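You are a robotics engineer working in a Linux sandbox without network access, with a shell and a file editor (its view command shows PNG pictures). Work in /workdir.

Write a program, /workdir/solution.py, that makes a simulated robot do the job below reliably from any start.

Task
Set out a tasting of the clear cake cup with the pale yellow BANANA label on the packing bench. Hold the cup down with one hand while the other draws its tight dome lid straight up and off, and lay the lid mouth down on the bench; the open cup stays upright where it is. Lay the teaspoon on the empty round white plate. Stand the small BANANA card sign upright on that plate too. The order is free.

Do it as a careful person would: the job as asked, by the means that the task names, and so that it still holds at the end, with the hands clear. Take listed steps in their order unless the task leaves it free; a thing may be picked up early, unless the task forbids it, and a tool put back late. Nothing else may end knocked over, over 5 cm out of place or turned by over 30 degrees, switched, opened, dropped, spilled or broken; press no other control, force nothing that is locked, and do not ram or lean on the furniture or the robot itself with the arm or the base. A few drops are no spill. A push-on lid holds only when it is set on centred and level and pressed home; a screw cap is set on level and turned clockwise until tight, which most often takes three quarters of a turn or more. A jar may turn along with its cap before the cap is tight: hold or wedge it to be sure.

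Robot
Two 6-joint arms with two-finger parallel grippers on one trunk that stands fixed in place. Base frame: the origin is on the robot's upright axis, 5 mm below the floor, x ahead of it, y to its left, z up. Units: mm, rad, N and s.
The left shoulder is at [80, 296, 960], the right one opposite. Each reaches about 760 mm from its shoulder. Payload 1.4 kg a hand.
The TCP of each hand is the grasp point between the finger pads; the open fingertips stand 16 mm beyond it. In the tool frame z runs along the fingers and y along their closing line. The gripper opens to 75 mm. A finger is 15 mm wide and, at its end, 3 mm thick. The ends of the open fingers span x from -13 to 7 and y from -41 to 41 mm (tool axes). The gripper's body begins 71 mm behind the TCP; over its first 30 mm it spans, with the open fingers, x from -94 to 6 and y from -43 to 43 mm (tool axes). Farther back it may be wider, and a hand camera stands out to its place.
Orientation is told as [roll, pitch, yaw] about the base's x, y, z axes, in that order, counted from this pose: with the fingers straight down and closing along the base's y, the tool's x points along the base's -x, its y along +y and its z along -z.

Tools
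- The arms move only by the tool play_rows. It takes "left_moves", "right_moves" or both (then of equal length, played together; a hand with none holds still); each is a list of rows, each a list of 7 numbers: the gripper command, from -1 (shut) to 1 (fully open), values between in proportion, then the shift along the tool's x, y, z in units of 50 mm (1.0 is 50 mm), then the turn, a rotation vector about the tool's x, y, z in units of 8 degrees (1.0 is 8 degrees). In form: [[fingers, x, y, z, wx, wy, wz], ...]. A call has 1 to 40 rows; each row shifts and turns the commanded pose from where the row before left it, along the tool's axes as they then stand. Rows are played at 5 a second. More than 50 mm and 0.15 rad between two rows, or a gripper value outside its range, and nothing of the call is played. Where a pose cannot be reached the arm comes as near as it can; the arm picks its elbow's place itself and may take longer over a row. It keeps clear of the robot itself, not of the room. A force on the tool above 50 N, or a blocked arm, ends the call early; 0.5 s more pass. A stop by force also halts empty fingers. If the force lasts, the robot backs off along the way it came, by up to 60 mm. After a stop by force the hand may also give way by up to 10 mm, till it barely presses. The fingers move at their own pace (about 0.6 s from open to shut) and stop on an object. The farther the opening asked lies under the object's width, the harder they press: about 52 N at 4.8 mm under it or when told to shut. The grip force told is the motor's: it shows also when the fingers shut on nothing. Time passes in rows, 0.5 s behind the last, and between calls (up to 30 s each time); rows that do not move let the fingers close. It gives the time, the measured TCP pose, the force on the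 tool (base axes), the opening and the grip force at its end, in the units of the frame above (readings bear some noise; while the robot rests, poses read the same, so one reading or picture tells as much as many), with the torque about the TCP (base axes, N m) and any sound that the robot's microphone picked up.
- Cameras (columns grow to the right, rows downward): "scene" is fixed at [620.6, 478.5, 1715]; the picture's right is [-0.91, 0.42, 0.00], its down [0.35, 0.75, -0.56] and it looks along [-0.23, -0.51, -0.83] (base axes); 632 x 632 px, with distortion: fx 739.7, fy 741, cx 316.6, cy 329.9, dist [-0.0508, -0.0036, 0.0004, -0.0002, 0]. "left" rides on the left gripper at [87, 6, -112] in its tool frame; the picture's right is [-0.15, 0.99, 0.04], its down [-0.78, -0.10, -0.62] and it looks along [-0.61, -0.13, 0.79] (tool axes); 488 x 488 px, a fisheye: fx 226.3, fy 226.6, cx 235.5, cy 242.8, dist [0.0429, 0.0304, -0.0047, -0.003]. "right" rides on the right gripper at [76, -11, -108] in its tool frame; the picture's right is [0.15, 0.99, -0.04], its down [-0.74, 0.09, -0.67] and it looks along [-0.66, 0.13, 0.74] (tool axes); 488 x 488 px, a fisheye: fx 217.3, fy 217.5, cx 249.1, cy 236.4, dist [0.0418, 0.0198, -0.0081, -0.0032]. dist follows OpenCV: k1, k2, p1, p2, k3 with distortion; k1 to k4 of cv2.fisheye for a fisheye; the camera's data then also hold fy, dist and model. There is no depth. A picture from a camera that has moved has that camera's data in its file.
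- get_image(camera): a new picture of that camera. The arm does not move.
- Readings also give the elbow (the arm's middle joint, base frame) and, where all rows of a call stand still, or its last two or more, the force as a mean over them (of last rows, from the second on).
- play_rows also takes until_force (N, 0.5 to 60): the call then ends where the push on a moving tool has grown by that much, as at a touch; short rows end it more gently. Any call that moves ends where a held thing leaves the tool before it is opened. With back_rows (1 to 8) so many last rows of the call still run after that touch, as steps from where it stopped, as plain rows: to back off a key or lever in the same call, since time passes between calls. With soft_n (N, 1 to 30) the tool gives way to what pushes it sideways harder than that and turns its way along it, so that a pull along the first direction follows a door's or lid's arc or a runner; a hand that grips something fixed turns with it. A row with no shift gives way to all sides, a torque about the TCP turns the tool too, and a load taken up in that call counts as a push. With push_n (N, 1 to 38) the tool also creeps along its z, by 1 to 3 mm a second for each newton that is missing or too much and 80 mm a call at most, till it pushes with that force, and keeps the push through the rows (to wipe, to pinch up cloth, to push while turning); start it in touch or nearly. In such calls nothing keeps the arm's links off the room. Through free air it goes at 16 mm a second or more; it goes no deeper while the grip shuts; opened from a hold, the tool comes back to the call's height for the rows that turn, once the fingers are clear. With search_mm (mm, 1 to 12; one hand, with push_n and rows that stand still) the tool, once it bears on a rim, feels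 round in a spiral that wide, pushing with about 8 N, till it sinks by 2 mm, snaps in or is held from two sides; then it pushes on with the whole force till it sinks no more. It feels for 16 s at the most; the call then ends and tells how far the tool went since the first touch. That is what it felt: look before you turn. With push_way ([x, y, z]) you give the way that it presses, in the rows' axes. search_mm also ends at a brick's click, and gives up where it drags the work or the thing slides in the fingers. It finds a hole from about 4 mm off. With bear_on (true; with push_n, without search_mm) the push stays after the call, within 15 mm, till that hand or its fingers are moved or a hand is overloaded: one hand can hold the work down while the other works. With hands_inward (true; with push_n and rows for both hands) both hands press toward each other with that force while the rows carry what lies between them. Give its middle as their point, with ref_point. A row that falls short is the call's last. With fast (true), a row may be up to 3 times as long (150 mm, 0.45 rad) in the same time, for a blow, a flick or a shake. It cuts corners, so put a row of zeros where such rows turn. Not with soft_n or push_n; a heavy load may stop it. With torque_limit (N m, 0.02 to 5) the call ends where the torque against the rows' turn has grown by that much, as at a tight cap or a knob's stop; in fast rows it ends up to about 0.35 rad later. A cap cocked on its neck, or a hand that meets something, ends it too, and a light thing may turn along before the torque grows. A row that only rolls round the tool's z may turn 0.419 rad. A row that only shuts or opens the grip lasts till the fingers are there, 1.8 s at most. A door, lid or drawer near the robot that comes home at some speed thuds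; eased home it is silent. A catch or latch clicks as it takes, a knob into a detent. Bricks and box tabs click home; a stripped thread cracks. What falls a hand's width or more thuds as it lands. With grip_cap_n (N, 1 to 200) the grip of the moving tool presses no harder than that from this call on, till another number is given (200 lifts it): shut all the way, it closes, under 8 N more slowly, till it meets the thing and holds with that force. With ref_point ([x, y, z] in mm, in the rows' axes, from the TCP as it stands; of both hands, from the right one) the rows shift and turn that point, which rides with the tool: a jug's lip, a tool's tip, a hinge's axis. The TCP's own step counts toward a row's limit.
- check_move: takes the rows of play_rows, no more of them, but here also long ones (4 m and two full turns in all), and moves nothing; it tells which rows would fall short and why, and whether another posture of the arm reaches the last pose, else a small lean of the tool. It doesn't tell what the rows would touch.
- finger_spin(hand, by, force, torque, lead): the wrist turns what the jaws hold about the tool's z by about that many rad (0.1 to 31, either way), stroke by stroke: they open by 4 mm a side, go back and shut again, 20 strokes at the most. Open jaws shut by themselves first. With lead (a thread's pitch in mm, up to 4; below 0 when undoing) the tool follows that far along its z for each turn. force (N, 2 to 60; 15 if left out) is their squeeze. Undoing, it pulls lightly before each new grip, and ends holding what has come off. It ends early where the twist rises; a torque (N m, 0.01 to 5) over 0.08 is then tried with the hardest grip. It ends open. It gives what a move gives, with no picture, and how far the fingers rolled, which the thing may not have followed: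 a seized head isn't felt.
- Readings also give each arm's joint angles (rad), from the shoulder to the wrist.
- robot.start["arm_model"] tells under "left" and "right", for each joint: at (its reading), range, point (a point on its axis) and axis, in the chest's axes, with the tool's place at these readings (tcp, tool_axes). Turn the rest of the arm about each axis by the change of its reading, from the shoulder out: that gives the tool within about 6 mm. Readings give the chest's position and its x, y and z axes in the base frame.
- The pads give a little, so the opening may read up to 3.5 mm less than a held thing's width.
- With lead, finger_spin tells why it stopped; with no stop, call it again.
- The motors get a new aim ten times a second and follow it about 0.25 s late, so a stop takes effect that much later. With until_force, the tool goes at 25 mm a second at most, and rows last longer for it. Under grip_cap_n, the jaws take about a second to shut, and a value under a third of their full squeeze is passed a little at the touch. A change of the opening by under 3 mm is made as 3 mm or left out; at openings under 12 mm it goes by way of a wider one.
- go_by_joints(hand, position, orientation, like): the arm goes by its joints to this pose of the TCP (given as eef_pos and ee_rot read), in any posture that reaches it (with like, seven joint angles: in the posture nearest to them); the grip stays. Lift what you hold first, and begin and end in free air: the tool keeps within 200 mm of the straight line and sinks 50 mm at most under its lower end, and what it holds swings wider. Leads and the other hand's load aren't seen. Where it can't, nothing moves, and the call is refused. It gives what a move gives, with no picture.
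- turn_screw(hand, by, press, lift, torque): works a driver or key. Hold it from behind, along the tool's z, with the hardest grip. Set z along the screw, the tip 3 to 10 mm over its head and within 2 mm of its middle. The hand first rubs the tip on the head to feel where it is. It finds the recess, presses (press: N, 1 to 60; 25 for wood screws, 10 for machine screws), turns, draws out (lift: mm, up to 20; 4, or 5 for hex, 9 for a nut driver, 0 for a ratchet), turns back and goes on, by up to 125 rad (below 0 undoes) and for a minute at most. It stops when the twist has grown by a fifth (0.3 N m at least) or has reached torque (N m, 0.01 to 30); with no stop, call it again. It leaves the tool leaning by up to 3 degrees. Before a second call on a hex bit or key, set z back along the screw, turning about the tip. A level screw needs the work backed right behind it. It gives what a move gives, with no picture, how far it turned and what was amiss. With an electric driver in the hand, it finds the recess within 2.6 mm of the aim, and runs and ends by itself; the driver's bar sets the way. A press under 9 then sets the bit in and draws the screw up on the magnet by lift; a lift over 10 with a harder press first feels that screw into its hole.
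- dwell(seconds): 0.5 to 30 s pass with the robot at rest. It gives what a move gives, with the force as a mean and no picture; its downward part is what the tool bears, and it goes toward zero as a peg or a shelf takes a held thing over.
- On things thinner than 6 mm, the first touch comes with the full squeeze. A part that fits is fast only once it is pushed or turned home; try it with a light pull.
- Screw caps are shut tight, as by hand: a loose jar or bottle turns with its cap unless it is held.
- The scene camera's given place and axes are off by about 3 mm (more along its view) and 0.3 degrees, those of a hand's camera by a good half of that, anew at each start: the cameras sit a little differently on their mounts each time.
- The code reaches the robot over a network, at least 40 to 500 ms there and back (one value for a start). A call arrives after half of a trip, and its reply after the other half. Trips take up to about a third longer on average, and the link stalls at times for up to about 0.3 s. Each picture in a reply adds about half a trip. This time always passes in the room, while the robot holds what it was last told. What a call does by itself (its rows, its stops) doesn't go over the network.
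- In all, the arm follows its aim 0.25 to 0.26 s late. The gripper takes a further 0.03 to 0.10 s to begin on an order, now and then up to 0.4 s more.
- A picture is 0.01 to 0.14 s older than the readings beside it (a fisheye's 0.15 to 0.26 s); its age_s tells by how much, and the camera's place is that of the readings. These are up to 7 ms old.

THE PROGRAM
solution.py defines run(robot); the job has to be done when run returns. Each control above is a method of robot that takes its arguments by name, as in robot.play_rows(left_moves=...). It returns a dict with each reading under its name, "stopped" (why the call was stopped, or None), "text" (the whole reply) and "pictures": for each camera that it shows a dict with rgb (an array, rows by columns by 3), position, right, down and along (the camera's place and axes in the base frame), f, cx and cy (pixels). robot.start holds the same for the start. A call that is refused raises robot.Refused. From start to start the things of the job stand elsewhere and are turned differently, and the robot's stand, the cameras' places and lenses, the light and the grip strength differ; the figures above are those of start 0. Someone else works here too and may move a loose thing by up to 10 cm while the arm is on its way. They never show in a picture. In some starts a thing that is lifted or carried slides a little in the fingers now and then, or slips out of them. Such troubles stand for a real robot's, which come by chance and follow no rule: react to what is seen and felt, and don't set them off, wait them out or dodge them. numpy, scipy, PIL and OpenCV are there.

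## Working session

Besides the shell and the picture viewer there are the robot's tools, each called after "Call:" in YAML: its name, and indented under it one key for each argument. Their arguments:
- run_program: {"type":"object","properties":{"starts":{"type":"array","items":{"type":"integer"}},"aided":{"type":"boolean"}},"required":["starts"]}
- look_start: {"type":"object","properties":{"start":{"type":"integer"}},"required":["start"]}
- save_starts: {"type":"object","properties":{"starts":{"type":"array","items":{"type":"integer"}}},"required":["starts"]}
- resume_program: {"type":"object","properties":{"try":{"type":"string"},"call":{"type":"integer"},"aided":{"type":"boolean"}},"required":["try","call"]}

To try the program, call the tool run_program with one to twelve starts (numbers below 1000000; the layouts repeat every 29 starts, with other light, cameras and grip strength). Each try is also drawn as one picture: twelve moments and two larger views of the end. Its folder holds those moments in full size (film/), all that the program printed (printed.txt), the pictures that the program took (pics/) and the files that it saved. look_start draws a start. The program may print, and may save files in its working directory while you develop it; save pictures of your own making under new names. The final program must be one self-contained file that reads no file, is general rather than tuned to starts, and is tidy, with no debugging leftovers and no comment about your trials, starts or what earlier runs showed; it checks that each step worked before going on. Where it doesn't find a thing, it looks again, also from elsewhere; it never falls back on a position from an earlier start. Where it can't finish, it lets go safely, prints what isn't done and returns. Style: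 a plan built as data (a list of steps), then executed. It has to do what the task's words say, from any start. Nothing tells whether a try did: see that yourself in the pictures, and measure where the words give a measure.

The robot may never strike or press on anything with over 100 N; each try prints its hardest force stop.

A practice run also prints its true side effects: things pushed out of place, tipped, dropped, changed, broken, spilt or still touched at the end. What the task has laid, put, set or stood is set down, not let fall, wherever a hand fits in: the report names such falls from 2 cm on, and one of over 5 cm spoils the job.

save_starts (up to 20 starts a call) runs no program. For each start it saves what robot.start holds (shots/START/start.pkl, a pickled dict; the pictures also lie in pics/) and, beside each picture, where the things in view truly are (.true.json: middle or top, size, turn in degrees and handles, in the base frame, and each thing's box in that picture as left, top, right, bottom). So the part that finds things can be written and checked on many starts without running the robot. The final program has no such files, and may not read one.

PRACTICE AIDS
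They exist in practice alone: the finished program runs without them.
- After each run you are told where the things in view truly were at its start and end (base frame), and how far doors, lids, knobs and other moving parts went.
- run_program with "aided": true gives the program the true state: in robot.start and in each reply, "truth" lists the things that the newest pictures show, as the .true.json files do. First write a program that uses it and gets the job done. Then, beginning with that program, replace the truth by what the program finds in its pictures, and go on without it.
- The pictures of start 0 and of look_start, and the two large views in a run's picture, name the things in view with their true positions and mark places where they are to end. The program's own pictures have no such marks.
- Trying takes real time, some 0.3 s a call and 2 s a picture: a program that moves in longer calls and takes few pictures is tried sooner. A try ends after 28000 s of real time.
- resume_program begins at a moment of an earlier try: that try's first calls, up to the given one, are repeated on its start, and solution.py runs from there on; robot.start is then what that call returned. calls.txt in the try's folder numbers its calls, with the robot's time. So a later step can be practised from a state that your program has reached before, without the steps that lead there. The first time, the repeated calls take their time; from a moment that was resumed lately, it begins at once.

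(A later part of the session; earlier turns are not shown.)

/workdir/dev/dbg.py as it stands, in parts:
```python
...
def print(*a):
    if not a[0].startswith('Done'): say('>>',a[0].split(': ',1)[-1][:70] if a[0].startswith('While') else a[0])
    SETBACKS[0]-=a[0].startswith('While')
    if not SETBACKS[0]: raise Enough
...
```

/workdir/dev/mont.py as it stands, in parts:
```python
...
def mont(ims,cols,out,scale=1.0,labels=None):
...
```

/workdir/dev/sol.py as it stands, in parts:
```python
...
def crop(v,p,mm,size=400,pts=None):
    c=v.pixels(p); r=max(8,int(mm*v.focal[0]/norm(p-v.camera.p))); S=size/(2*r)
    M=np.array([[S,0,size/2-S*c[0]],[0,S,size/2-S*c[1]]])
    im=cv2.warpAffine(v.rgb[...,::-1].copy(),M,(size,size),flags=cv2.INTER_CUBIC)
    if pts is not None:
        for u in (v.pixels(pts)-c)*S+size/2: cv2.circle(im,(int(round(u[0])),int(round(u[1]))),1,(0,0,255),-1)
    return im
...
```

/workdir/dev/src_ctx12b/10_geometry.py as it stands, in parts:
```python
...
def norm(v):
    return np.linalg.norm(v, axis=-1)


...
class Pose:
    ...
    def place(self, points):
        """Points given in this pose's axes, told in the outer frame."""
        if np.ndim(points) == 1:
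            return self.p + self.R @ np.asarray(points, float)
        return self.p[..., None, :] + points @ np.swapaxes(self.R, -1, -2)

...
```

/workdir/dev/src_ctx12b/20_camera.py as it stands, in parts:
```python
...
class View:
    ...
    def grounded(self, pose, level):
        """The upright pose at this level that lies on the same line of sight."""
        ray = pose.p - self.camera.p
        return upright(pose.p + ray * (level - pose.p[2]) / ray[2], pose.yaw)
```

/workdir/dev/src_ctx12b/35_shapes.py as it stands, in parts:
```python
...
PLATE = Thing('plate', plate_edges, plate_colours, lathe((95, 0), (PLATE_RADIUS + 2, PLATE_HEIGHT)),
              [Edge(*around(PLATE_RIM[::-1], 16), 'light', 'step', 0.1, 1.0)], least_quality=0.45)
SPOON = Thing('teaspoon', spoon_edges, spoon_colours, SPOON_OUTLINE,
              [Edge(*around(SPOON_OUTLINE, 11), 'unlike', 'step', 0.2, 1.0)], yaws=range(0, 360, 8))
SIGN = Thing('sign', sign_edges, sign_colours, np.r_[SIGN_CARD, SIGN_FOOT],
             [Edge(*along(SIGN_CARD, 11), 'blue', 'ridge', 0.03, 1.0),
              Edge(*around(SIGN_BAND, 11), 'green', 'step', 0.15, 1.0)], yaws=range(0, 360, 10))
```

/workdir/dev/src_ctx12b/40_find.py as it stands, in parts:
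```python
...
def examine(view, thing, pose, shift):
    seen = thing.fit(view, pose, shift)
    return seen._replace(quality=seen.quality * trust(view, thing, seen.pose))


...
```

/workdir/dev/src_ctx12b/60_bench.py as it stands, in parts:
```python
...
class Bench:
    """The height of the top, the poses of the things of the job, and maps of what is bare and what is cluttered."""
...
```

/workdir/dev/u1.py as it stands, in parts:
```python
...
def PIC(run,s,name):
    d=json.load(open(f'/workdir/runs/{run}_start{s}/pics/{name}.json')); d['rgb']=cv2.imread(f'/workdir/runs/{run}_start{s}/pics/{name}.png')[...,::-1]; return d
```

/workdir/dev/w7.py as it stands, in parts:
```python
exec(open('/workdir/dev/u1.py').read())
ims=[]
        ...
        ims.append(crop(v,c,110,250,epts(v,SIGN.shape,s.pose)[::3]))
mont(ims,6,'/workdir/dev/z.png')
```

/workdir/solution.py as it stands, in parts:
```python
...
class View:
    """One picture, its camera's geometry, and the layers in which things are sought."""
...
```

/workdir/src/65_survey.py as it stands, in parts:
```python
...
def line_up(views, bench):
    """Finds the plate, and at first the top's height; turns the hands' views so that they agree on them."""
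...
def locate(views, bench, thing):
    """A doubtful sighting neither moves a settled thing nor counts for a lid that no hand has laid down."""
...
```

Call:
run_program:
  starts: [250,251,252,253,254,255,256,257,258,259]

```text
start 250: the program ran to its end; ended at 352 s after 194 calls; force stops 0; side effects: none; picture: runs/095_start250/film.png
truly, at the start (base frame, mm): banana cake cup middle [567.0, 274.0, 937.0], turned -103.0 degrees; teaspoon middle [525.0, 103.0, 916.0], turned -50.0 degrees; side plate middle [530.0, -65.0, 919.0], turned 76.0 degrees; banana sign middle [555.0, -336.0, 933.0], turned -175.0 degrees; small banana cake middle [567.0, 274.0, 943.0], turned -75.0 degrees; banana dome lid middle [567.0, 274.0, 984.0], turned -103.0 degrees; right bench cupboard door middle [437.0, -391.0, 519.0], turned to 0.0 degrees (shut 0.0, open 108.0); left bench cupboard door middle [440.0, 176.0, 519.0], turned to 0.0 degrees (shut 0.0, open 108.0)
truly, at the end (base frame, mm): banana cake cup middle [559.0, 252.0, 937.0], turned -95.0 degrees; teaspoon middle [538.0, -36.0, 924.0], turned -25.0 degrees; side plate middle [530.0, -65.0, 919.0], turned 76.0 degrees; banana sign middle [521.0, -80.0, 939.0], turned 152.0 degrees; small banana cake middle [559.0, 253.0, 943.0], turned -66.0 degrees; banana dome lid middle [561.0, 126.0, 927.0], turned -173.0 degrees; spare silk sunflower middle [757.0, -294.0, 960.0], turned 90.0 degrees; bud pot middle [754.0, -295.0, 935.0], turned 90.0 degrees
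truly, parts that move: right bench cupboard door turns from 0 (shut) to 108 (open) degrees: 0 at the start, 0 to 0 on the way, 0 at the end; left bench cupboard door turns from 0 (shut) to 108 (open) degrees: 0 at the start, 0 to 0 on the way, 0 at the end; microwave power dial turns from 0 (shut) to 180 (open) degrees: 180 at the start, 180 to 180 on the way, 180 at the end; microwave timer dial turns from 0 (shut) to 300 (open) degrees: 0 at the start, 0 to 0 on the way, 0 at the end; microwave door turns from 0 (shut) to 100 (open) degrees: 0 at the start, 0 to 0 on the way, 0 at the end; stand mixer beater turns from 0 (shut) to 180 (open) degrees: 0 at the start, 0 to 0 on the way, 0 at the end; microwave turntable turns from 0 (shut) to 90 (open) degrees: 0 at the start, 0 to 0 on the way, 0 at the end
Done: lay the teaspoon on the plate.
Done: draw the lid off the banana cake cup.
Done: lay the lid mouth down on the bench.
Done: stand the sign on the plate.

start 251: the program ran to its end; ended at 338 s after 201 calls; force stops 0; side effects: none; picture: runs/095_start251/film.png
truly, at the start (base frame, mm): banana cake cup middle [605.0, 212.0, 932.0], turned -89.0 degrees; teaspoon middle [467.0, 59.0, 911.0], turned 66.0 degrees; side plate middle [562.0, -91.0, 914.0], turned 86.0 degrees; banana sign middle [478.0, -302.0, 930.0], turned -152.0 degrees; small banana cake middle [605.0, 212.0, 939.0], turned -61.0 degrees; banana dome lid middle [605.0, 212.0, 979.0], turned -89.0 degrees; right bench cupboard door middle [397.0, -420.0, 515.0], turned to 0.0 degrees (shut 0.0, open 108.0); bud pot middle [721.0, -356.0, 930.0], turned 84.0 degrees; spare silk sunflower middle [724.0, -355.0, 955.0], turned 84.0 degrees; left bench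 cupboard door middle [455.0, 143.0, 515.0], turned to 0.0 degrees (shut 0.0, open 108.0); cream jug middle [727.0, -205.0, 954.0], turned -174.0 degrees
truly, at the end (base frame, mm): banana cake cup middle [601.0, 212.0, 932.0], turned -104.0 degrees; teaspoon middle [558.0, -126.0, 919.0], turned 1.0 degrees; side plate middle [562.0, -91.0, 914.0], turned 86.0 degrees; banana sign middle [569.0, -77.0, 936.0], turned -170.0 degrees; small banana cake middle [602.0, 212.0, 939.0], turned -73.0 degrees; banana dome lid middle [497.0, 95.0, 923.0], turned -146.0 degrees; spare silk sunflower middle [724.0, -355.0, 955.0], turned 84.0 degrees; bud pot middle [721.0, -356.0, 930.0], turned 84.0 degrees; cream jug middle [727.0, -205.0, 954.0], turned -174.0 degrees; carrot dome lid middle [702.0, -592.0, 979.0], turned -90.0 degrees
truly, parts that move: right bench cupboard door turns from 0 (shut) to 108 (open) degrees: 0 at the start, 0 to 0 on the way, 0 at the end; left bench cupboard door turns from 0 (shut) to 108 (open) degrees: 0 at the start, 0 to 0 on the way, 0 at the end; microwave power dial turns from 0 (shut) to 180 (open) degrees: 180 at the start, 180 to 180 on the way, 180 at the end; microwave timer dial turns from 0 (shut) to 300 (open) degrees: 0 at the start, 0 to 0 on the way, 0 at the end; microwave door turns from 0 (shut) to 100 (open) degrees: 0 at the start, 0 to 0 on the way, 0 at the end; microwave turntable turns from 0 (shut) to 90 (open) degrees: 0 at the start, 0 to 0 on the way, 0 at the end
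Done: lay the teaspoon on the plate.
Done: draw the lid off the banana cake cup.
Done: lay the lid mouth down on the bench.
Done: stand the sign on the plate.

start 252: the program ran to its end; ended at 281 s after 189 calls; force stops 0; side effects: none; picture: runs/095_start252/film.png
truly, at the start (base frame, mm): banana cake cup middle [561.0, 320.0, 925.0], turned -103.0 degrees; teaspoon middle [582.0, 103.0, 904.0], turned -165.0 degrees; side plate middle [468.0, -44.0, 907.0], turned 95.0 degrees; banana sign middle [410.0, -278.0, 922.0], turned 48.0 degrees; banana dome lid middle [561.0, 320.0, 972.0], turned -103.0 degrees; small banana cake middle [561.0, 320.0, 931.0], turned -75.0 degrees
truly, at the end (base frame, mm): banana cake cup middle [575.0, 319.0, 925.0], turned -107.0 degrees; teaspoon middle [473.0, -14.0, 911.0], turned 173.0 degrees; side plate middle [468.0, -44.0, 907.0], turned 95.0 degrees; banana sign middle [459.0, -60.0, 928.0], turned 178.0 degrees; small banana cake middle [575.0, 318.0, 931.0], turned -77.0 degrees; banana dome lid middle [580.0, 141.0, 915.0], turned -86.0 degrees; spare silk sunflower middle [705.0, -268.0, 948.0], turned 84.0 degrees; carrot dome lid middle [687.0, -499.0, 972.0], turned -147.0 degrees; bud pot middle [702.0, -268.0, 923.0], turned 85.0 degrees; small carrot cake middle [687.0, -499.0, 931.0], turned 140.0 degrees; carrot cake cup middle [687.0, -499.0, 925.0], turned -147.0 degrees
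truly, parts that move: microwave power dial turns from 0 (shut) to 180 (open) degrees: 180 at the start, 180 to 180 on the way, 180 at the end; microwave timer dial turns from 0 (shut) to 300 (open) degrees: 0 at the start, 0 to 0 on the way, 0 at the end; microwave door turns from 0 (shut) to 100 (open) degrees: 0 at the start, 0 to 0 on the way, 0 at the end; right bench cupboard door turns from 0 (shut) to 108 (open) degrees: 0 at the start, 0 to 0 on the way, 0 at the end; cake turntable turns from 0 (shut) to 360 (open) degrees: -0 at the start, -0 to -0 on the way, -0 at the end
While trying to stand the sign on the plate: the fingers missed the sign.
Done: lay the teaspoon on the plate.
Done: draw the lid off the banana cake cup.
Done: lay the lid mouth down on the bench.
Done: stand the sign on the plate.

start 253: the program ran to its end; ended at 596 s after 356 calls; force stops 0; side effects: none; picture: runs/095_start253/film.png
truly, at the start (base frame, mm): banana cake cup middle [526.0, 153.0, 936.0], turned -84.0 degrees; teaspoon middle [449.0, 46.0, 915.0], turned -19.0 degrees; side plate middle [506.0, -169.0, 918.0], turned -86.0 degrees; banana sign middle [524.0, -355.0, 934.0], turned 58.0 degrees; small banana cake middle [526.0, 153.0, 942.0], turned -56.0 degrees; banana dome lid middle [526.0, 153.0, 983.0], turned -84.0 degrees; cream jug middle [669.0, -212.0, 958.0], turned -125.0 degrees; right bench cupboard door middle [394.0, -472.0, 518.0], turned to 0.0 degrees (shut 0.0, open 108.0); bud pot middle [712.0, -381.0, 934.0], turned 89.0 degrees; spare silk sunflower middle [715.0, -380.0, 959.0], turned 89.0 degrees; left bench cupboard door middle [405.0, 95.0, 518.0], turned to 0.0 degrees (shut 0.0, open 108.0)
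truly, at the end (base frame, mm): banana cake cup middle [519.0, 152.0, 936.0], turned -87.0 degrees; teaspoon middle [508.0, -142.0, 922.0], turned 3.0 degrees; side plate middle [506.0, -169.0, 918.0], turned -86.0 degrees; banana sign middle [498.0, -191.0, 940.0], turned -9.0 degrees; small banana cake middle [519.0, 151.0, 942.0], turned -59.0 degrees; spare silk sunflower middle [715.0, -380.0, 959.0], turned 89.0 degrees; cream jug middle [669.0, -212.0, 958.0], turned -125.0 degrees; banana dome lid middle [449.0, 9.0, 926.0], turned -108.0 degrees; bud pot middle [712.0, -381.0, 934.0], turned 89.0 degrees; carrot dome lid middle [694.0, -548.0, 983.0], turned -131.0 degrees; small carrot cake middle [694.0, -548.0, 942.0], turned 156.0 degrees; carrot cake cup middle [694.0, -548.0, 936.0], turned -131.0 degrees
truly, parts that move: right bench cupboard door turns from 0 (shut) to 108 (open) degrees: 0 at the start, 0 to 0 on the way, 0 at the end; left bench cupboard door turns from 0 (shut) to 108 (open) degrees: 0 at the start, 0 to 0 on the way, 0 at the end; microwave door turns from 0 (shut) to 100 (open) degrees: 0 at the start, 0 to 0 on the way, 0 at the end; microwave power dial turns from 0 (shut) to 180 (open) degrees: 180 at the start, 180 to 180 on the way, 180 at the end; microwave timer dial turns from 0 (shut) to 300 (open) degrees: 0 at the start, 0 to 0 on the way, 0 at the end; microwave turntable turns from 0 (shut) to 90 (open) degrees: 0 at the start, 0 to 0 on the way, 0 at the end; cake turntable turns from 0 (shut) to 360 (open) degrees: -0 at the start, -0 to -0 on the way, -0 at the end; stand mixer beater turns from 0 (shut) to 180 (open) degrees: 0 at the start, 0 to 0 on the way, 0 at the end
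Done: lay the teaspoon on the plate.
Done: draw the lid off the banana cake cup.
Done: lay the lid mouth down on the bench.
Done: stand the sign on the plate.

start 254: the program ran to its end; ended at 239 s after 158 calls; force stops 0; side effects: none; picture: runs/095_start254/film.png
truly, at the start (base frame, mm): banana cake cup middle [524.0, 137.0, 934.0], turned -78.0 degrees; teaspoon middle [431.0, -20.0, 913.0], turned -139.0 degrees; side plate middle [469.0, -172.0, 916.0], turned 98.0 degrees; banana sign middle [451.0, -317.0, 930.0], turned -11.0 degrees; banana dome lid middle [524.0, 137.0, 981.0], turned -78.0 degrees; small banana cake middle [524.0, 137.0, 940.0], turned -50.0 degrees; carrot dome lid middle [599.0, -618.0, 981.0], turned -153.0 degrees; small carrot cake middle [599.0, -618.0, 940.0], turned 134.0 degrees; carrot cake cup middle [599.0, -618.0, 934.0], turned -153.0 degrees; spare silk sunflower middle [663.0, -411.0, 957.0], turned 85.0 degrees; bud pot middle [660.0, -411.0, 932.0], turned 85.0 degrees
truly, at the end (base frame, mm): banana cake cup middle [532.0, 134.0, 934.0], turned -79.0 degrees; teaspoon middle [476.0, -208.0, 921.0], turned -175.0 degrees; side plate middle [470.0, -172.0, 916.0], turned 98.0 degrees; banana sign middle [458.0, -156.0, 937.0], turned 4.0 degrees; small banana cake middle [532.0, 135.0, 940.0], turned -50.0 degrees; spare silk sunflower middle [663.0, -411.0, 957.0], turned 85.0 degrees; cream jug middle [655.0, -250.0, 956.0], turned 152.0 degrees; bud pot middle [660.0, -411.0, 932.0], turned 85.0 degrees; banana dome lid middle [410.0, 16.0, 924.0], turned -110.0 degrees; carrot dome lid middle [599.0, -618.0, 981.0], turned -153.0 degrees; small carrot cake middle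 [599.0, -618.0, 940.0], turned 134.0 degrees; carrot cake cup middle [599.0, -618.0, 934.0], turned -153.0 degrees; microwave door middle [790.0, 172.0, 1047.0], turned to 0.0 degrees (shut 0.0, open 100.0)
truly, parts that move: microwave door turns from 0 (shut) to 100 (open) degrees: 0 at the start, 0 to 0 on the way, 0 at the end; microwave power dial turns from 0 (shut) to 180 (open) degrees: 180 at the start, 180 to 180 on the way, 180 at the end; microwave timer dial turns from 0 (shut) to 300 (open) degrees: 0 at the start, 0 to 0 on the way, 0 at the end; left bench cupboard door turns from 0 (shut) to 108 (open) degrees: 0 at the start, 0 to 0 on the way, 0 at the end; microwave turntable turns from 0 (shut) to 90 (open) degrees: 0 at the start, 0 to 0 on the way, 0 at the end
Done: lay the teaspoon on the plate.
Done: draw the lid off the banana cake cup.
Done: lay the lid mouth down on the bench.
Done: stand the sign on the plate.

start 255: the program ran to its end; ended at 268 s after 178 calls; force stops 0; side effects: none; picture: runs/095_start255/film.png
truly, at the start (base frame, mm): banana cake cup middle [510.0, 287.0, 927.0], turned -90.0 degrees; teaspoon middle [513.0, 144.0, 906.0], turned 143.0 degrees; side plate middle [492.0, -77.0, 909.0], turned 121.0 degrees; banana sign middle [523.0, -272.0, 924.0], turned 163.0 degrees; small banana cake middle [510.0, 287.0, 933.0], turned -62.0 degrees; banana dome lid middle [510.0, 287.0, 974.0], turned -90.0 degrees; glass of glaze middle [642.0, 93.0, 941.0], turned 146.0 degrees; left bench cupboard door middle [390.0, 172.0, 509.0], turned to 0.0 degrees (shut 0.0, open 108.0); right bench cupboard door middle [447.0, -391.0, 509.0], turned to 0.0 degrees (shut 0.0, open 108.0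); spare silk sunflower middle [754.0, -262.0, 950.0], turned 96.0 degrees; bud pot middle [752.0, -263.0, 925.0], turned 96.0 degrees
truly, at the end (base frame, mm): banana cake cup middle [511.0, 290.0, 927.0], turned -87.0 degrees; teaspoon middle [497.0, -44.0, 914.0], turned 176.0 degrees; side plate middle [492.0, -77.0, 909.0], turned 121.0 degrees; banana sign middle [496.0, -88.0, 930.0], turned 180.0 degrees; small banana cake middle [510.0, 289.0, 933.0], turned -58.0 degrees; banana dome lid middle [499.0, 130.0, 917.0], turned -61.0 degrees; microwave door middle [775.0, 334.0, 1040.0], turned to 0.0 degrees (shut 0.0, open 100.0); spare silk sunflower middle [754.0, -262.0, 950.0], turned 96.0 degrees; glass of glaze middle [642.0, 93.0, 941.0], turned 146.0 degrees; bud pot middle [752.0, -263.0, 925.0], turned 96.0 degrees
truly, parts that move: left bench cupboard door turns from 0 (shut) to 108 (open) degrees: 0 at the start, 0 to 0 on the way, 0 at the end; right bench cupboard door turns from 0 (shut) to 108 (open) degrees: 0 at the start, 0 to 0 on the way, 0 at the end; microwave door turns from 0 (shut) to 100 (open) degrees: 0 at the start, 0 to 0 on the way, 0 at the end; microwave power dial turns from 0 (shut) to 180 (open) degrees: 180 at the start, 180 to 180 on the way, 180 at the end; microwave timer dial turns from 0 (shut) to 300 (open) degrees: 0 at the start, 0 to 0 on the way, 0 at the end; microwave turntable turns from 0 (shut) to 90 (open) degrees: 0 at the start, 0 to 0 on the way, 0 at the end; stand mixer beater turns from 0 (shut) to 180 (open) degrees: 0 at the start, 0 to 0 on the way, 0 at the end
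While trying to stand the sign on the plate: the fingers missed the sign.
Done: lay the teaspoon on the plate.
Done: draw the lid off the banana cake cup.
Done: lay the lid mouth down on the bench.
Done: stand the sign on the plate.

start 256: the program ran to its end; ended at 302 s after 219 calls; force stops 0; side effects: none; picture: runs/095_start256/film.png
truly, at the start (base frame, mm): banana cake cup middle [609.0, 214.0, 922.0], turned -106.0 degrees; teaspoon middle [503.0, 142.0, 901.0], turned -69.0 degrees; side plate middle [556.0, -138.0, 904.0], turned -18.0 degrees; banana sign middle [536.0, -321.0, 920.0], turned -175.0 degrees; small banana cake middle [609.0, 214.0, 929.0], turned -78.0 degrees; banana dome lid middle [609.0, 214.0, 969.0], turned -106.0 degrees; right bench cupboard door middle [429.0, -414.0, 505.0], turned to 0.0 degrees (shut 0.0, open 108.0); left bench cupboard door middle [484.0, 150.0, 505.0], turned to 0.0 degrees (shut 0.0, open 108.0); cream jug middle [723.0, -212.0, 944.0], turned -130.0 degrees; glass of glaze middle [747.0, 30.0, 937.0], turned 105.0 degrees; spare silk sunflower middle [756.0, -347.0, 945.0], turned 84.0 degrees; bud pot middle [753.0, -347.0, 920.0], turned 84.0 degrees
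truly, at the end (base frame, mm): banana cake cup middle [592.0, 210.0, 922.0], turned -107.0 degrees; teaspoon middle [561.0, -104.0, 910.0], turned -18.0 degrees; side plate middle [556.0, -137.0, 904.0], turned -18.0 degrees; banana sign middle [550.0, -155.0, 926.0], turned 167.0 degrees; small banana cake middle [592.0, 211.0, 929.0], turned -78.0 degrees; spare silk sunflower middle [756.0, -347.0, 945.0], turned 84.0 degrees; cream jug middle [723.0, -212.0, 944.0], turned -130.0 degrees; bud pot middle [753.0, -347.0, 920.0], turned 84.0 degrees; banana dome lid middle [607.0, 50.0, 913.0], turned -125.0 degrees
truly, parts that move: right bench cupboard door turns from 0 (shut) to 108 (open) degrees: 0 at the start, 0 to 0 on the way, 0 at the end; left bench cupboard door turns from 0 (shut) to 108 (open) degrees: 0 at the start, 0 to 0 on the way, 0 at the end; microwave power dial turns from 0 (shut) to 180 (open) degrees: 180 at the start, 180 to 180 on the way, 180 at the end; microwave timer dial turns from 0 (shut) to 300 (open) degrees: 0 at the start, 0 to 0 on the way, 0 at the end; microwave door turns from 0 (shut) to 100 (open) degrees: 0 at the start, 0 to 0 on the way, 0 at the end
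Done: lay the teaspoon on the plate.
Done: draw the lid off the banana cake cup.
Done: lay the lid mouth down on the bench.
Done: stand the sign on the plate.

start 257: the program ran to its end; ended at 301 s after 190 calls; force stops 0; side effects: none; picture: runs/095_start257/film.png
truly, at the start (base frame, mm): banana cake cup middle [655.0, 243.0, 931.0], turned -87.0 degrees; teaspoon middle [633.0, 58.0, 911.0], turned -144.0 degrees; side plate middle [578.0, -101.0, 913.0], turned 174.0 degrees; banana sign middle [549.0, -284.0, 929.0], turned -5.0 degrees; small banana cake middle [655.0, 243.0, 938.0], turned -59.0 degrees; banana dome lid middle [655.0, 243.0, 978.0], turned -87.0 degrees; right bench cupboard door middle [477.0, -391.0, 514.0], turned to 0.0 degrees (shut 0.0, open 108.0); spare silk sunflower middle [805.0, -331.0, 954.0], turned 83.0 degrees; bud pot middle [802.0, -331.0, 929.0], turned 83.0 degrees; cream jug middle [776.0, -168.0, 953.0], turned 119.0 degrees; left bench cupboard door middle [543.0, 172.0, 514.0], turned to 0.0 degrees (shut 0.0, open 108.0)
truly, at the end (base frame, mm): banana cake cup middle [669.0, 242.0, 931.0], turned -89.0 degrees; teaspoon middle [581.0, -73.0, 917.0], turned 168.0 degrees; side plate middle [578.0, -101.0, 913.0], turned 174.0 degrees; banana sign middle [574.0, -123.0, 935.0], turned 2.0 degrees; small banana cake middle [668.0, 241.0, 938.0], turned -62.0 degrees; banana dome lid middle [674.0, 80.0, 922.0], turned -24.0 degrees
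truly, parts that move: right bench cupboard door turns from 0 (shut) to 108 (open) degrees: 0 at the start, 0 to 0 on the way, 0 at the end; left bench cupboard door turns from 0 (shut) to 108 (open) degrees: 0 at the start, 0 to 0 on the way, 0 at the end; microwave timer dial turns from 0 (shut) to 300 (open) degrees: 0 at the start, 0 to 0 on the way, 0 at the end; microwave power dial turns from 0 (shut) to 180 (open) degrees: 180 at the start, 180 to 180 on the way, 180 at the end; microwave door turns from 0 (shut) to 100 (open) degrees: 0 at the start, 0 to 0 on the way, 0 at the end
Done: lay the teaspoon on the plate.
Done: draw the lid off the banana cake cup.
Done: lay the lid mouth down on the bench.
Done: stand the sign on the plate.

start 258: the program ran to its end; ended at 238 s after 166 calls; force stops 0; side effects: none; picture: runs/095_start258/film.png
truly, at the start (base frame, mm): banana cake cup middle [541.0, 259.0, 931.0], turned -74.0 degrees; teaspoon middle [560.0, 127.0, 910.0], turned -140.0 degrees; side plate middle [530.0, -89.0, 913.0], turned -169.0 degrees; banana sign middle [508.0, -244.0, 927.0], turned 120.0 degrees; small banana cake middle [541.0, 259.0, 937.0], turned -46.0 degrees; banana dome lid middle [541.0, 259.0, 978.0], turned -74.0 degrees; left bench cupboard door middle [428.0, 202.0, 513.0], turned to 0.0 degrees (shut 0.0, open 108.0); right bench cupboard door middle [452.0, -364.0, 513.0], turned to 0.0 degrees (shut 0.0, open 108.0); carrot cake cup middle [711.0, -430.0, 931.0], turned -82.0 degrees; small carrot cake middle [711.0, -430.0, 937.0], turned -155.0 degrees; carrot dome lid middle [711.0, -430.0, 978.0], turned -82.0 degrees
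truly, at the end (base frame, mm): banana cake cup middle [544.0, 249.0, 931.0], turned -77.0 degrees; teaspoon middle [545.0, -59.0, 918.0], turned 157.0 degrees; side plate middle [530.0, -89.0, 913.0], turned -169.0 degrees; banana sign middle [526.0, -100.0, 934.0], turned 166.0 degrees; small banana cake middle [544.0, 250.0, 937.0], turned -49.0 degrees; banana dome lid middle [494.0, 107.0, 921.0], turned -76.0 degrees; carrot dome lid middle [711.0, -430.0, 978.0], turned -82.0 degrees; small carrot cake middle [711.0, -430.0, 937.0], turned -155.0 degrees; carrot cake cup middle [711.0, -430.0, 931.0], turned -82.0 degrees; spare silk sunflower middle [766.0, -253.0, 954.0], turned 92.0 degrees; cream jug middle [696.0, -86.0, 953.0], turned 127.0 degrees; bud pot middle [764.0, -254.0, 929.0], turned 92.0 degrees
truly, parts that move: left bench cupboard door turns from 0 (shut) to 108 (open) degrees: 0 at the start, 0 to 0 on the way, 0 at the end; right bench cupboard door turns from 0 (shut) to 108 (open) degrees: 0 at the start, 0 to 0 on the way, 0 at the end; microwave power dial turns from 0 (shut) to 180 (open) degrees: 180 at the start, 180 to 180 on the way, 180 at the end; microwave timer dial turns from 0 (shut) to 300 (open) degrees: 0 at the start, 0 to 0 on the way, 0 at the end; microwave door turns from 0 (shut) to 100 (open) degrees: 0 at the start, 0 to 0 on the way, 0 at the end; stand mixer beater turns from 0 (shut) to 180 (open) degrees: 0 at the start, 0 to 0 on the way, 0 at the end
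Done: lay the teaspoon on the plate.
Done: draw the lid off the banana cake cup.
Done: lay the lid mouth down on the bench.
Done: stand the sign on the plate.

start 259: the program ran to its end; ended at 273 s after 188 calls; force stops 0; side effects: none; picture: runs/095_start259/film.png
truly, at the start (base frame, mm): banana cake cup middle [523.0, 143.0, 932.0], turned -94.0 degrees; teaspoon middle [477.0, -24.0, 911.0], turned 163.0 degrees; side plate middle [504.0, -177.0, 914.0], turned 85.0 degrees; banana sign middle [521.0, -389.0, 929.0], turned 35.0 degrees; small banana cake middle [523.0, 143.0, 938.0], turned -66.0 degrees; banana dome lid middle [523.0, 143.0, 978.0], turned -94.0 degrees; bud pot middle [692.0, -395.0, 930.0], turned 86.0 degrees; spare silk sunflower middle [694.0, -395.0, 955.0], turned 86.0 degrees; right bench cupboard door middle [370.0, -471.0, 514.0], turned to 0.0 degrees (shut 0.0, open 108.0); cream jug middle [712.0, -200.0, 954.0], turned -139.0 degrees; left bench cupboard door middle [408.0, 94.0, 514.0], turned to 0.0 degrees (shut 0.0, open 108.0)
truly, at the end (base frame, mm): banana cake cup middle [523.0, 136.0, 932.0], turned -95.0 degrees; teaspoon middle [510.0, -212.0, 919.0], turned -176.0 degrees; side plate middle [504.0, -177.0, 914.0], turned 85.0 degrees; banana sign middle [500.0, -164.0, 935.0], turned 3.0 degrees; small banana cake middle [523.0, 137.0, 938.0], turned -67.0 degrees; spare silk sunflower middle [694.0, -395.0, 955.0], turned 86.0 degrees; bud pot middle [692.0, -395.0, 930.0], turned 86.0 degrees; banana dome lid middle [469.0, 3.0, 922.0], turned -102.0 degrees; cream jug middle [712.0, -200.0, 954.0], turned -139.0 degrees
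truly, parts that move: right bench cupboard door turns from 0 (shut) to 108 (open) degrees: 0 at the start, 0 to 0 on the way, 0 at the end; left bench cupboard door turns from 0 (shut) to 108 (open) degrees: 0 at the start, 0 to 0 on the way, 0 at the end; microwave door turns from 0 (shut) to 100 (open) degrees: 0 at the start, 0 to 0 on the way, 0 at the end; microwave power dial turns from 0 (shut) to 180 (open) degrees: 180 at the start, 180 to 180 on the way, 180 at the end; microwave timer dial turns from 0 (shut) to 300 (open) degrees: 0 at the start, 0 to 0 on the way, 0 at the end; stand mixer beater turns from 0 (shut) to 180 (open) degrees: 0 at the start, 0 to 0 on the way, 0 at the end; microwave turntable turns from 0 (shut) to 90 (open) degrees: 0 at the start, 0 to 0 on the way, 0 at the end
Done: lay the teaspoon on the plate.
Done: draw the lid off the banana cake cup.
Done: lay the lid mouth down on the bench.
Done: stand the sign on the plate.
```

```bash
cd /workdir && cp solution.py dev/solution_095.py && rm -rf dev/src_ctx13 && cp -r src dev/src_ctx13 && cat dev/u1.py; ls runs/095_start253 runs/095_start253/film; for s in 252 253 255; do echo $s; ls runs/095_start$s/pics | grep png | sed 's/.png//;s/_left/L/;s/_right/R/;s/_scene/S/' | tr '\n' ' '; echo; done
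cat > dev/x4.py <<'EOF'
exec(open('/workdir/dev/u1.py').read())
import os
ims=[]
C={250:(545,90,920),251:(570,60,915),252:(520,130,910),253:(500,-10,918),254:(480,-20,916),255:(500,100,910),256:(580,40,905),257:(630,70,914),258:(530,80,913),259:(500,-20,914)}
for s,c in C.items():
    f=sorted(glob.glob(f'/workdir/runs/095_start{s}/pics/*_scene.png'))[-1]
    v=View(PIC('095',s,os.path.basename(f)[:-4])); im=crop(v,np.array(c,float),310,600)[120:480].copy(); cv2.putText(im,str(s),(5,20),0,.7,(0,0,255),2); ims.append(im)
cv2.imwrite('/workdir/dev/z.png',np.vstack([np.hstack((ims+[ims[0]*0]*2)[i:i+3]) for i in range(0,12,3)]))
EOF
python3 dev/x4.py
```

```text
exec(open('/workdir/dev/sol.py').read())
def PIC(run,s,name):
    d=json.load(open(f'/workdir/runs/{run}_start{s}/pics/{name}.json')); d['rgb']=cv2.imread(f'/workdir/runs/{run}_start{s}/pics/{name}.png')[...,::-1]; return d
runs/095_start253:
calls.txt
film
film.png
pics
printed.txt
solution.py

runs/095_start253/film:
00_0s.png
01_51s.png
02_76s.png
03_115s.png
04_145s.png
05_181s.png
06_225s.png
07_278s.png
08_343s.png
09_441s.png
10_531s.png
11_596s.png
252
000L 000R 000S 006S 008L 012R 017L 019L 033L 036L 053S 055L 059R 065R 070R 073L 077L 088R 093R 142S 144L 147R 152R 164S 166L 169R 174R 185R 188R 209S 211L 214R 
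253
000L 000R 000S 006S 008L 012R 019R 024R 047R 050R 072S 074L 078R 083R 087L 089R 094R 103L 106L 161S 163L 166R 171R 181R 186R 200S 202L 205R 208R 217R 222R 239S 241L 244R 247R 257R 261R 275S 277L 280R 284R 292R 296R 315S 317L 320R 323R 332R 337R 352S 354L 357R 361R 371R 375R 388S 390L 393R 
255
000L 000R 000S 006S 008L 012R 017L 020L 035L 039L 054S 056L 060R 066R 075R 078L 081L 095R 099R 136S 138L 141R 146R 157S 159L 162R 167R 177R 180R 198S 200L 203R 
```

View /workdir/dev/z.png

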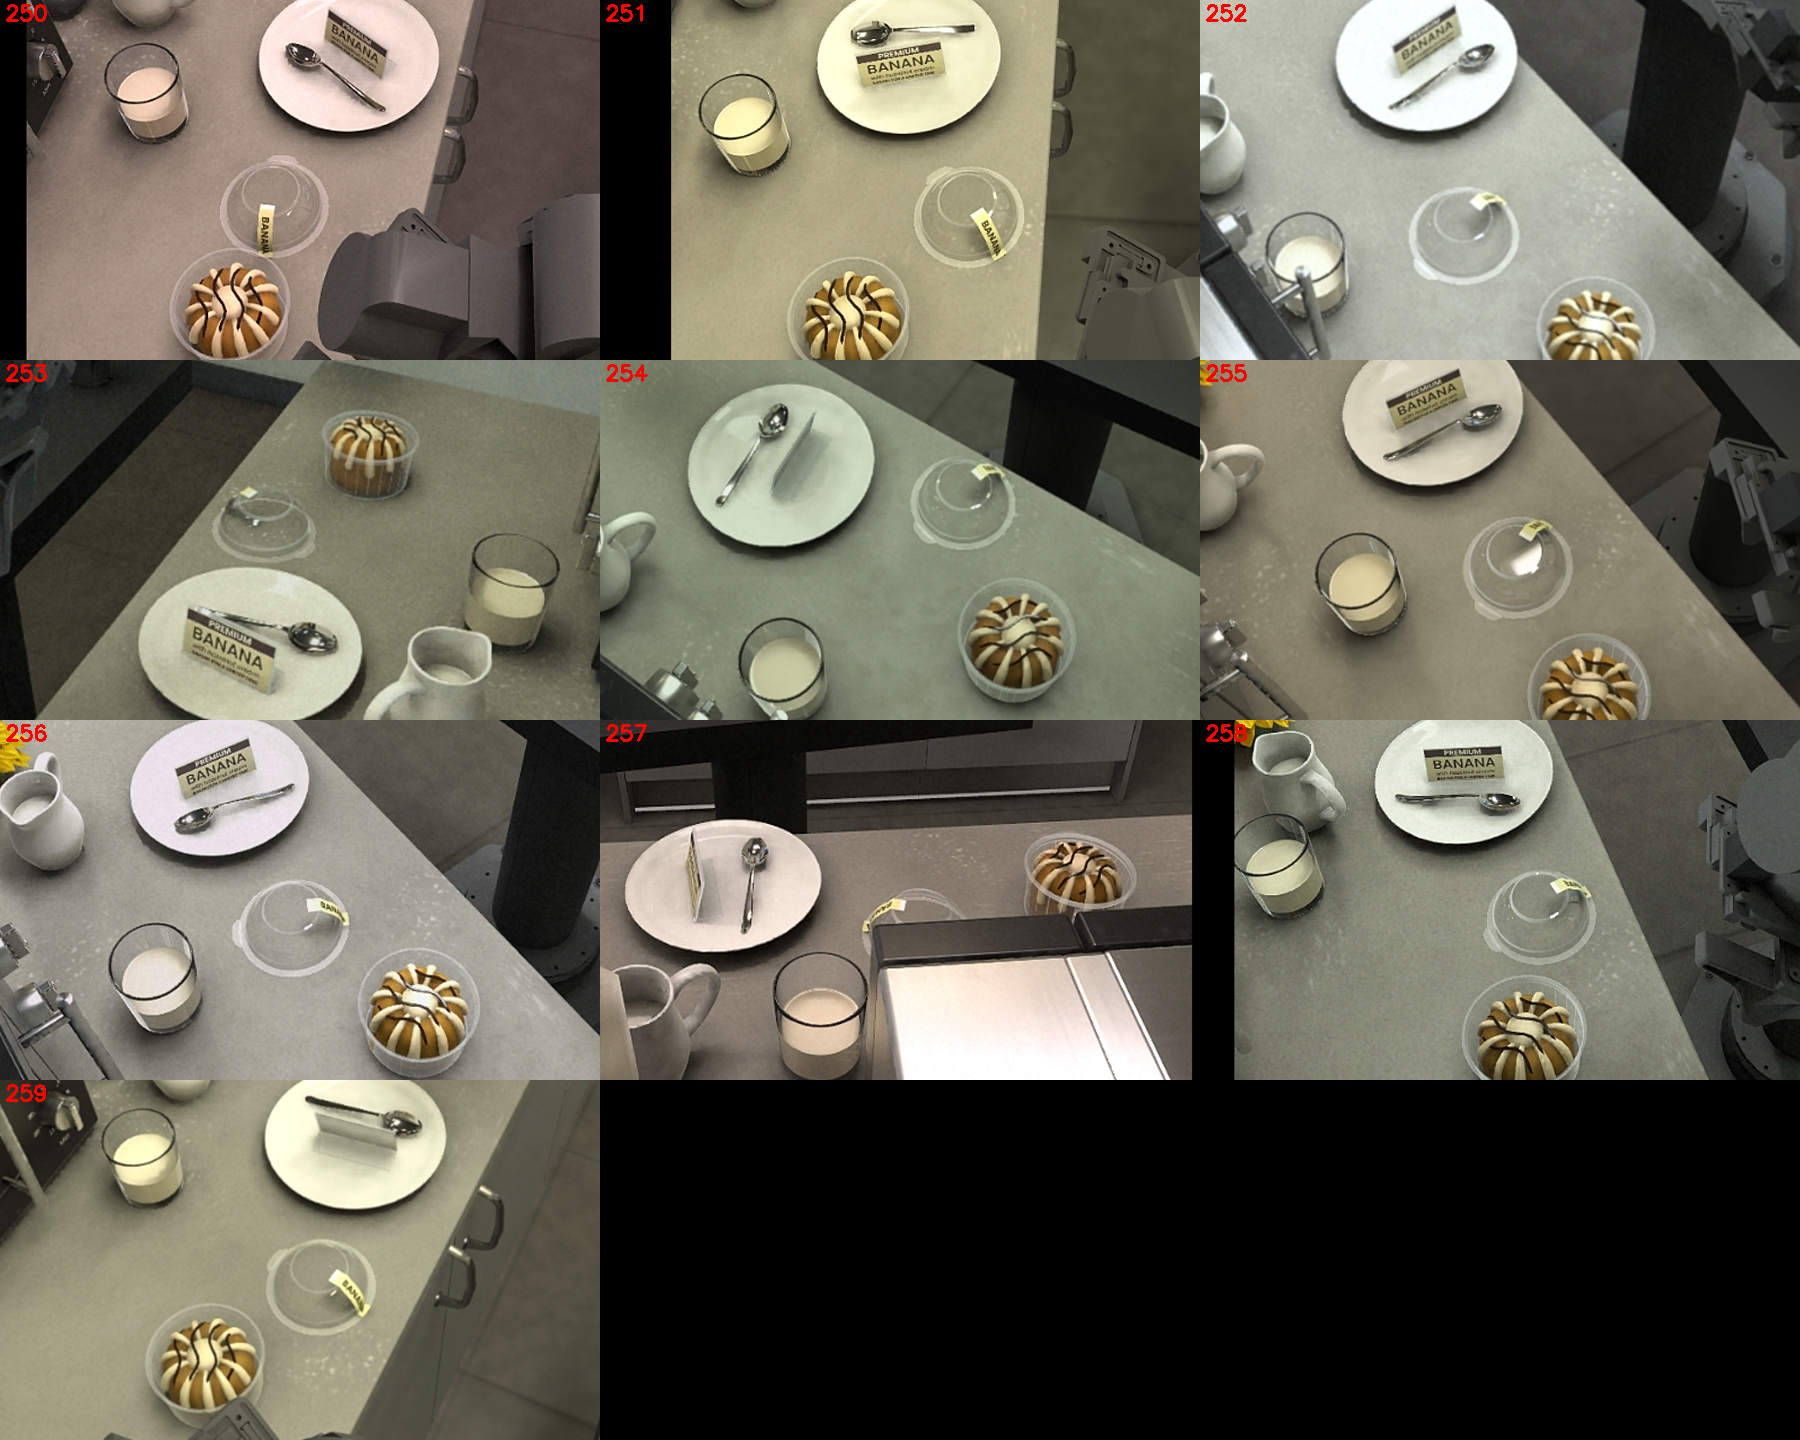

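```bash
cd /workdir && cat > dev/x5.py <<'EOF'
exec(open('/workdir/dev/u1.py').read())
ims=[]; b=Bench()
for k,tri in enumerate(('006 008 012','072 074 078','161 163 166','200 202 205','239 241 244','275 277 280','315 317 320','352 354 357','388 390 393')):
    views=[View(PIC('095',253,a+'_'+c)) for a,c in zip(tri.split(),('scene','left','right'))]
    line_up(views,b); b.certain=set()
    locate(views,b,SPOON); locate(views,b,SIGN); P=b.poses[SIGN]; c=b.poses[PLATE].p
    print(c,'sign',(P.p-c)[:2],round(P.yaw),int(norm((P.place(SIGN.solid)-c)[:,:2]).max()),SIGN in b.certain,'spoon',(b.poses[SPOON].p-c)[:2],round(b.poses[SPOON].yaw),
      [('%.2f'%s.quality,(v.grounded(s.pose,P.p[2]).p-c)[:2].round().tolist()) for v in views for s in [examine(v,SIGN,P,7)]])
    if k>2: ims.append(crop(views[0],c,110,300,P.place(SIGN.solid)))
for s,c,ns in ((252,(410,-278,920),('142_scene','152_right','164_scene')),(255,(523,-272,924),('136_scene','146_right','157_scene'))):
    for n in ns: ims.append(crop(View(PIC('095',s,n)),np.array(c,float),110,300))
mont(ims,6,'/workdir/dev/z.png')
EOF
python3 dev/x5.py; grep -n "" runs/095_start252/calls.txt | sed -n '134,146p' | cut -c1-220
```

```text
[ 507.3 -164.2  900.3] sign [  19.3 -187.6] 58 232 True spoon [-51.3 205.7] -19 [('0.60', [19.0, -187.0]), ('0.48', [8.0, -186.0]), ('0.67', [18.0, -186.0])]
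[ 507.  -164.2  900.3] sign [  19.5 -187.3] 58 232 True spoon [ 5.7 22.1] 2 [('0.62', [20.0, -188.0]), ('0.52', [9.0, -184.0]), ('0.66', [19.0, -185.0])]
[ 507.  -164.2  900.3] sign [  19.7 -187.8] 58 232 True spoon [ 5.6 21.7] 1 [('0.62', [20.0, -188.0]), ('0.48', [9.0, -185.0]), ('0.64', [20.0, -186.0])]
[ 507.1 -164.2  900.3] sign [  1.8 -46.2] -6 78 True spoon [ 5.3 22.4] -2 [('0.51', [-2.0, -31.0]), ('0.27', [-10.0, -27.0]), ('0.48', [-5.0, -25.0])]
[ 507.1 -164.2  900.3] sign [ -1.1 -45.2] -9 77 True spoon [ 5.2 22.6] -1 [('0.50', [-6.0, -28.0]), ('0.26', [-7.0, -28.0]), ('0.46', [-9.0, -22.0])]
[ 507.1 -164.1  900.3] sign [ -1.3 -44.7] -9 76 True spoon [ 5.4 22. ] 0 [('0.52', [-6.0, -29.0]), ('0.25', [-16.0, -26.0]), ('0.47', [-9.0, -22.0])]
[ 507.1 -164.2  900.3] sign [  1.6 -45.3] -8 78 True spoon [ 5.8 22.3] -2 [('0.48', [-2.0, -30.0]), ('0.22', [-10.0, -27.0]), ('0.47', [-5.0, -24.0])]
[ 507.2 -164.1  900.3] sign [ -2.5 -45.2] -8 76 True spoon [ 6.2 22.4] -2 [('0.50', [-7.0, -29.0]), ('0.23', [-12.0, -26.0]), ('0.47', [-9.0, -23.0])]
[ 507.2 -164.1  900.3] sign [ -1.4 -44.9] -9 76 True spoon [ 5.5 22.5] -1 [('0.50', [-6.0, -29.0]), ('0.27', [-9.0, -27.0]), ('0.47', [-10.0, -22.0])]
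134:134 197.1 s play_rows
135:135 198.7 s play_rows
136:136 199.9 s play_rows
137:137 201.1 s play_rows
138:138 203.3 s play_rows
139:139 204.1 s play_rows
140:140 205.7 s play_rows
141:141 205.8 s get_image
142:142 207.8 s play_rows
143:143 207.9 s get_image
144:144 209.8 s play_rows
145:145 211.0 s play_rows
146:146 211.1 s get_image
```

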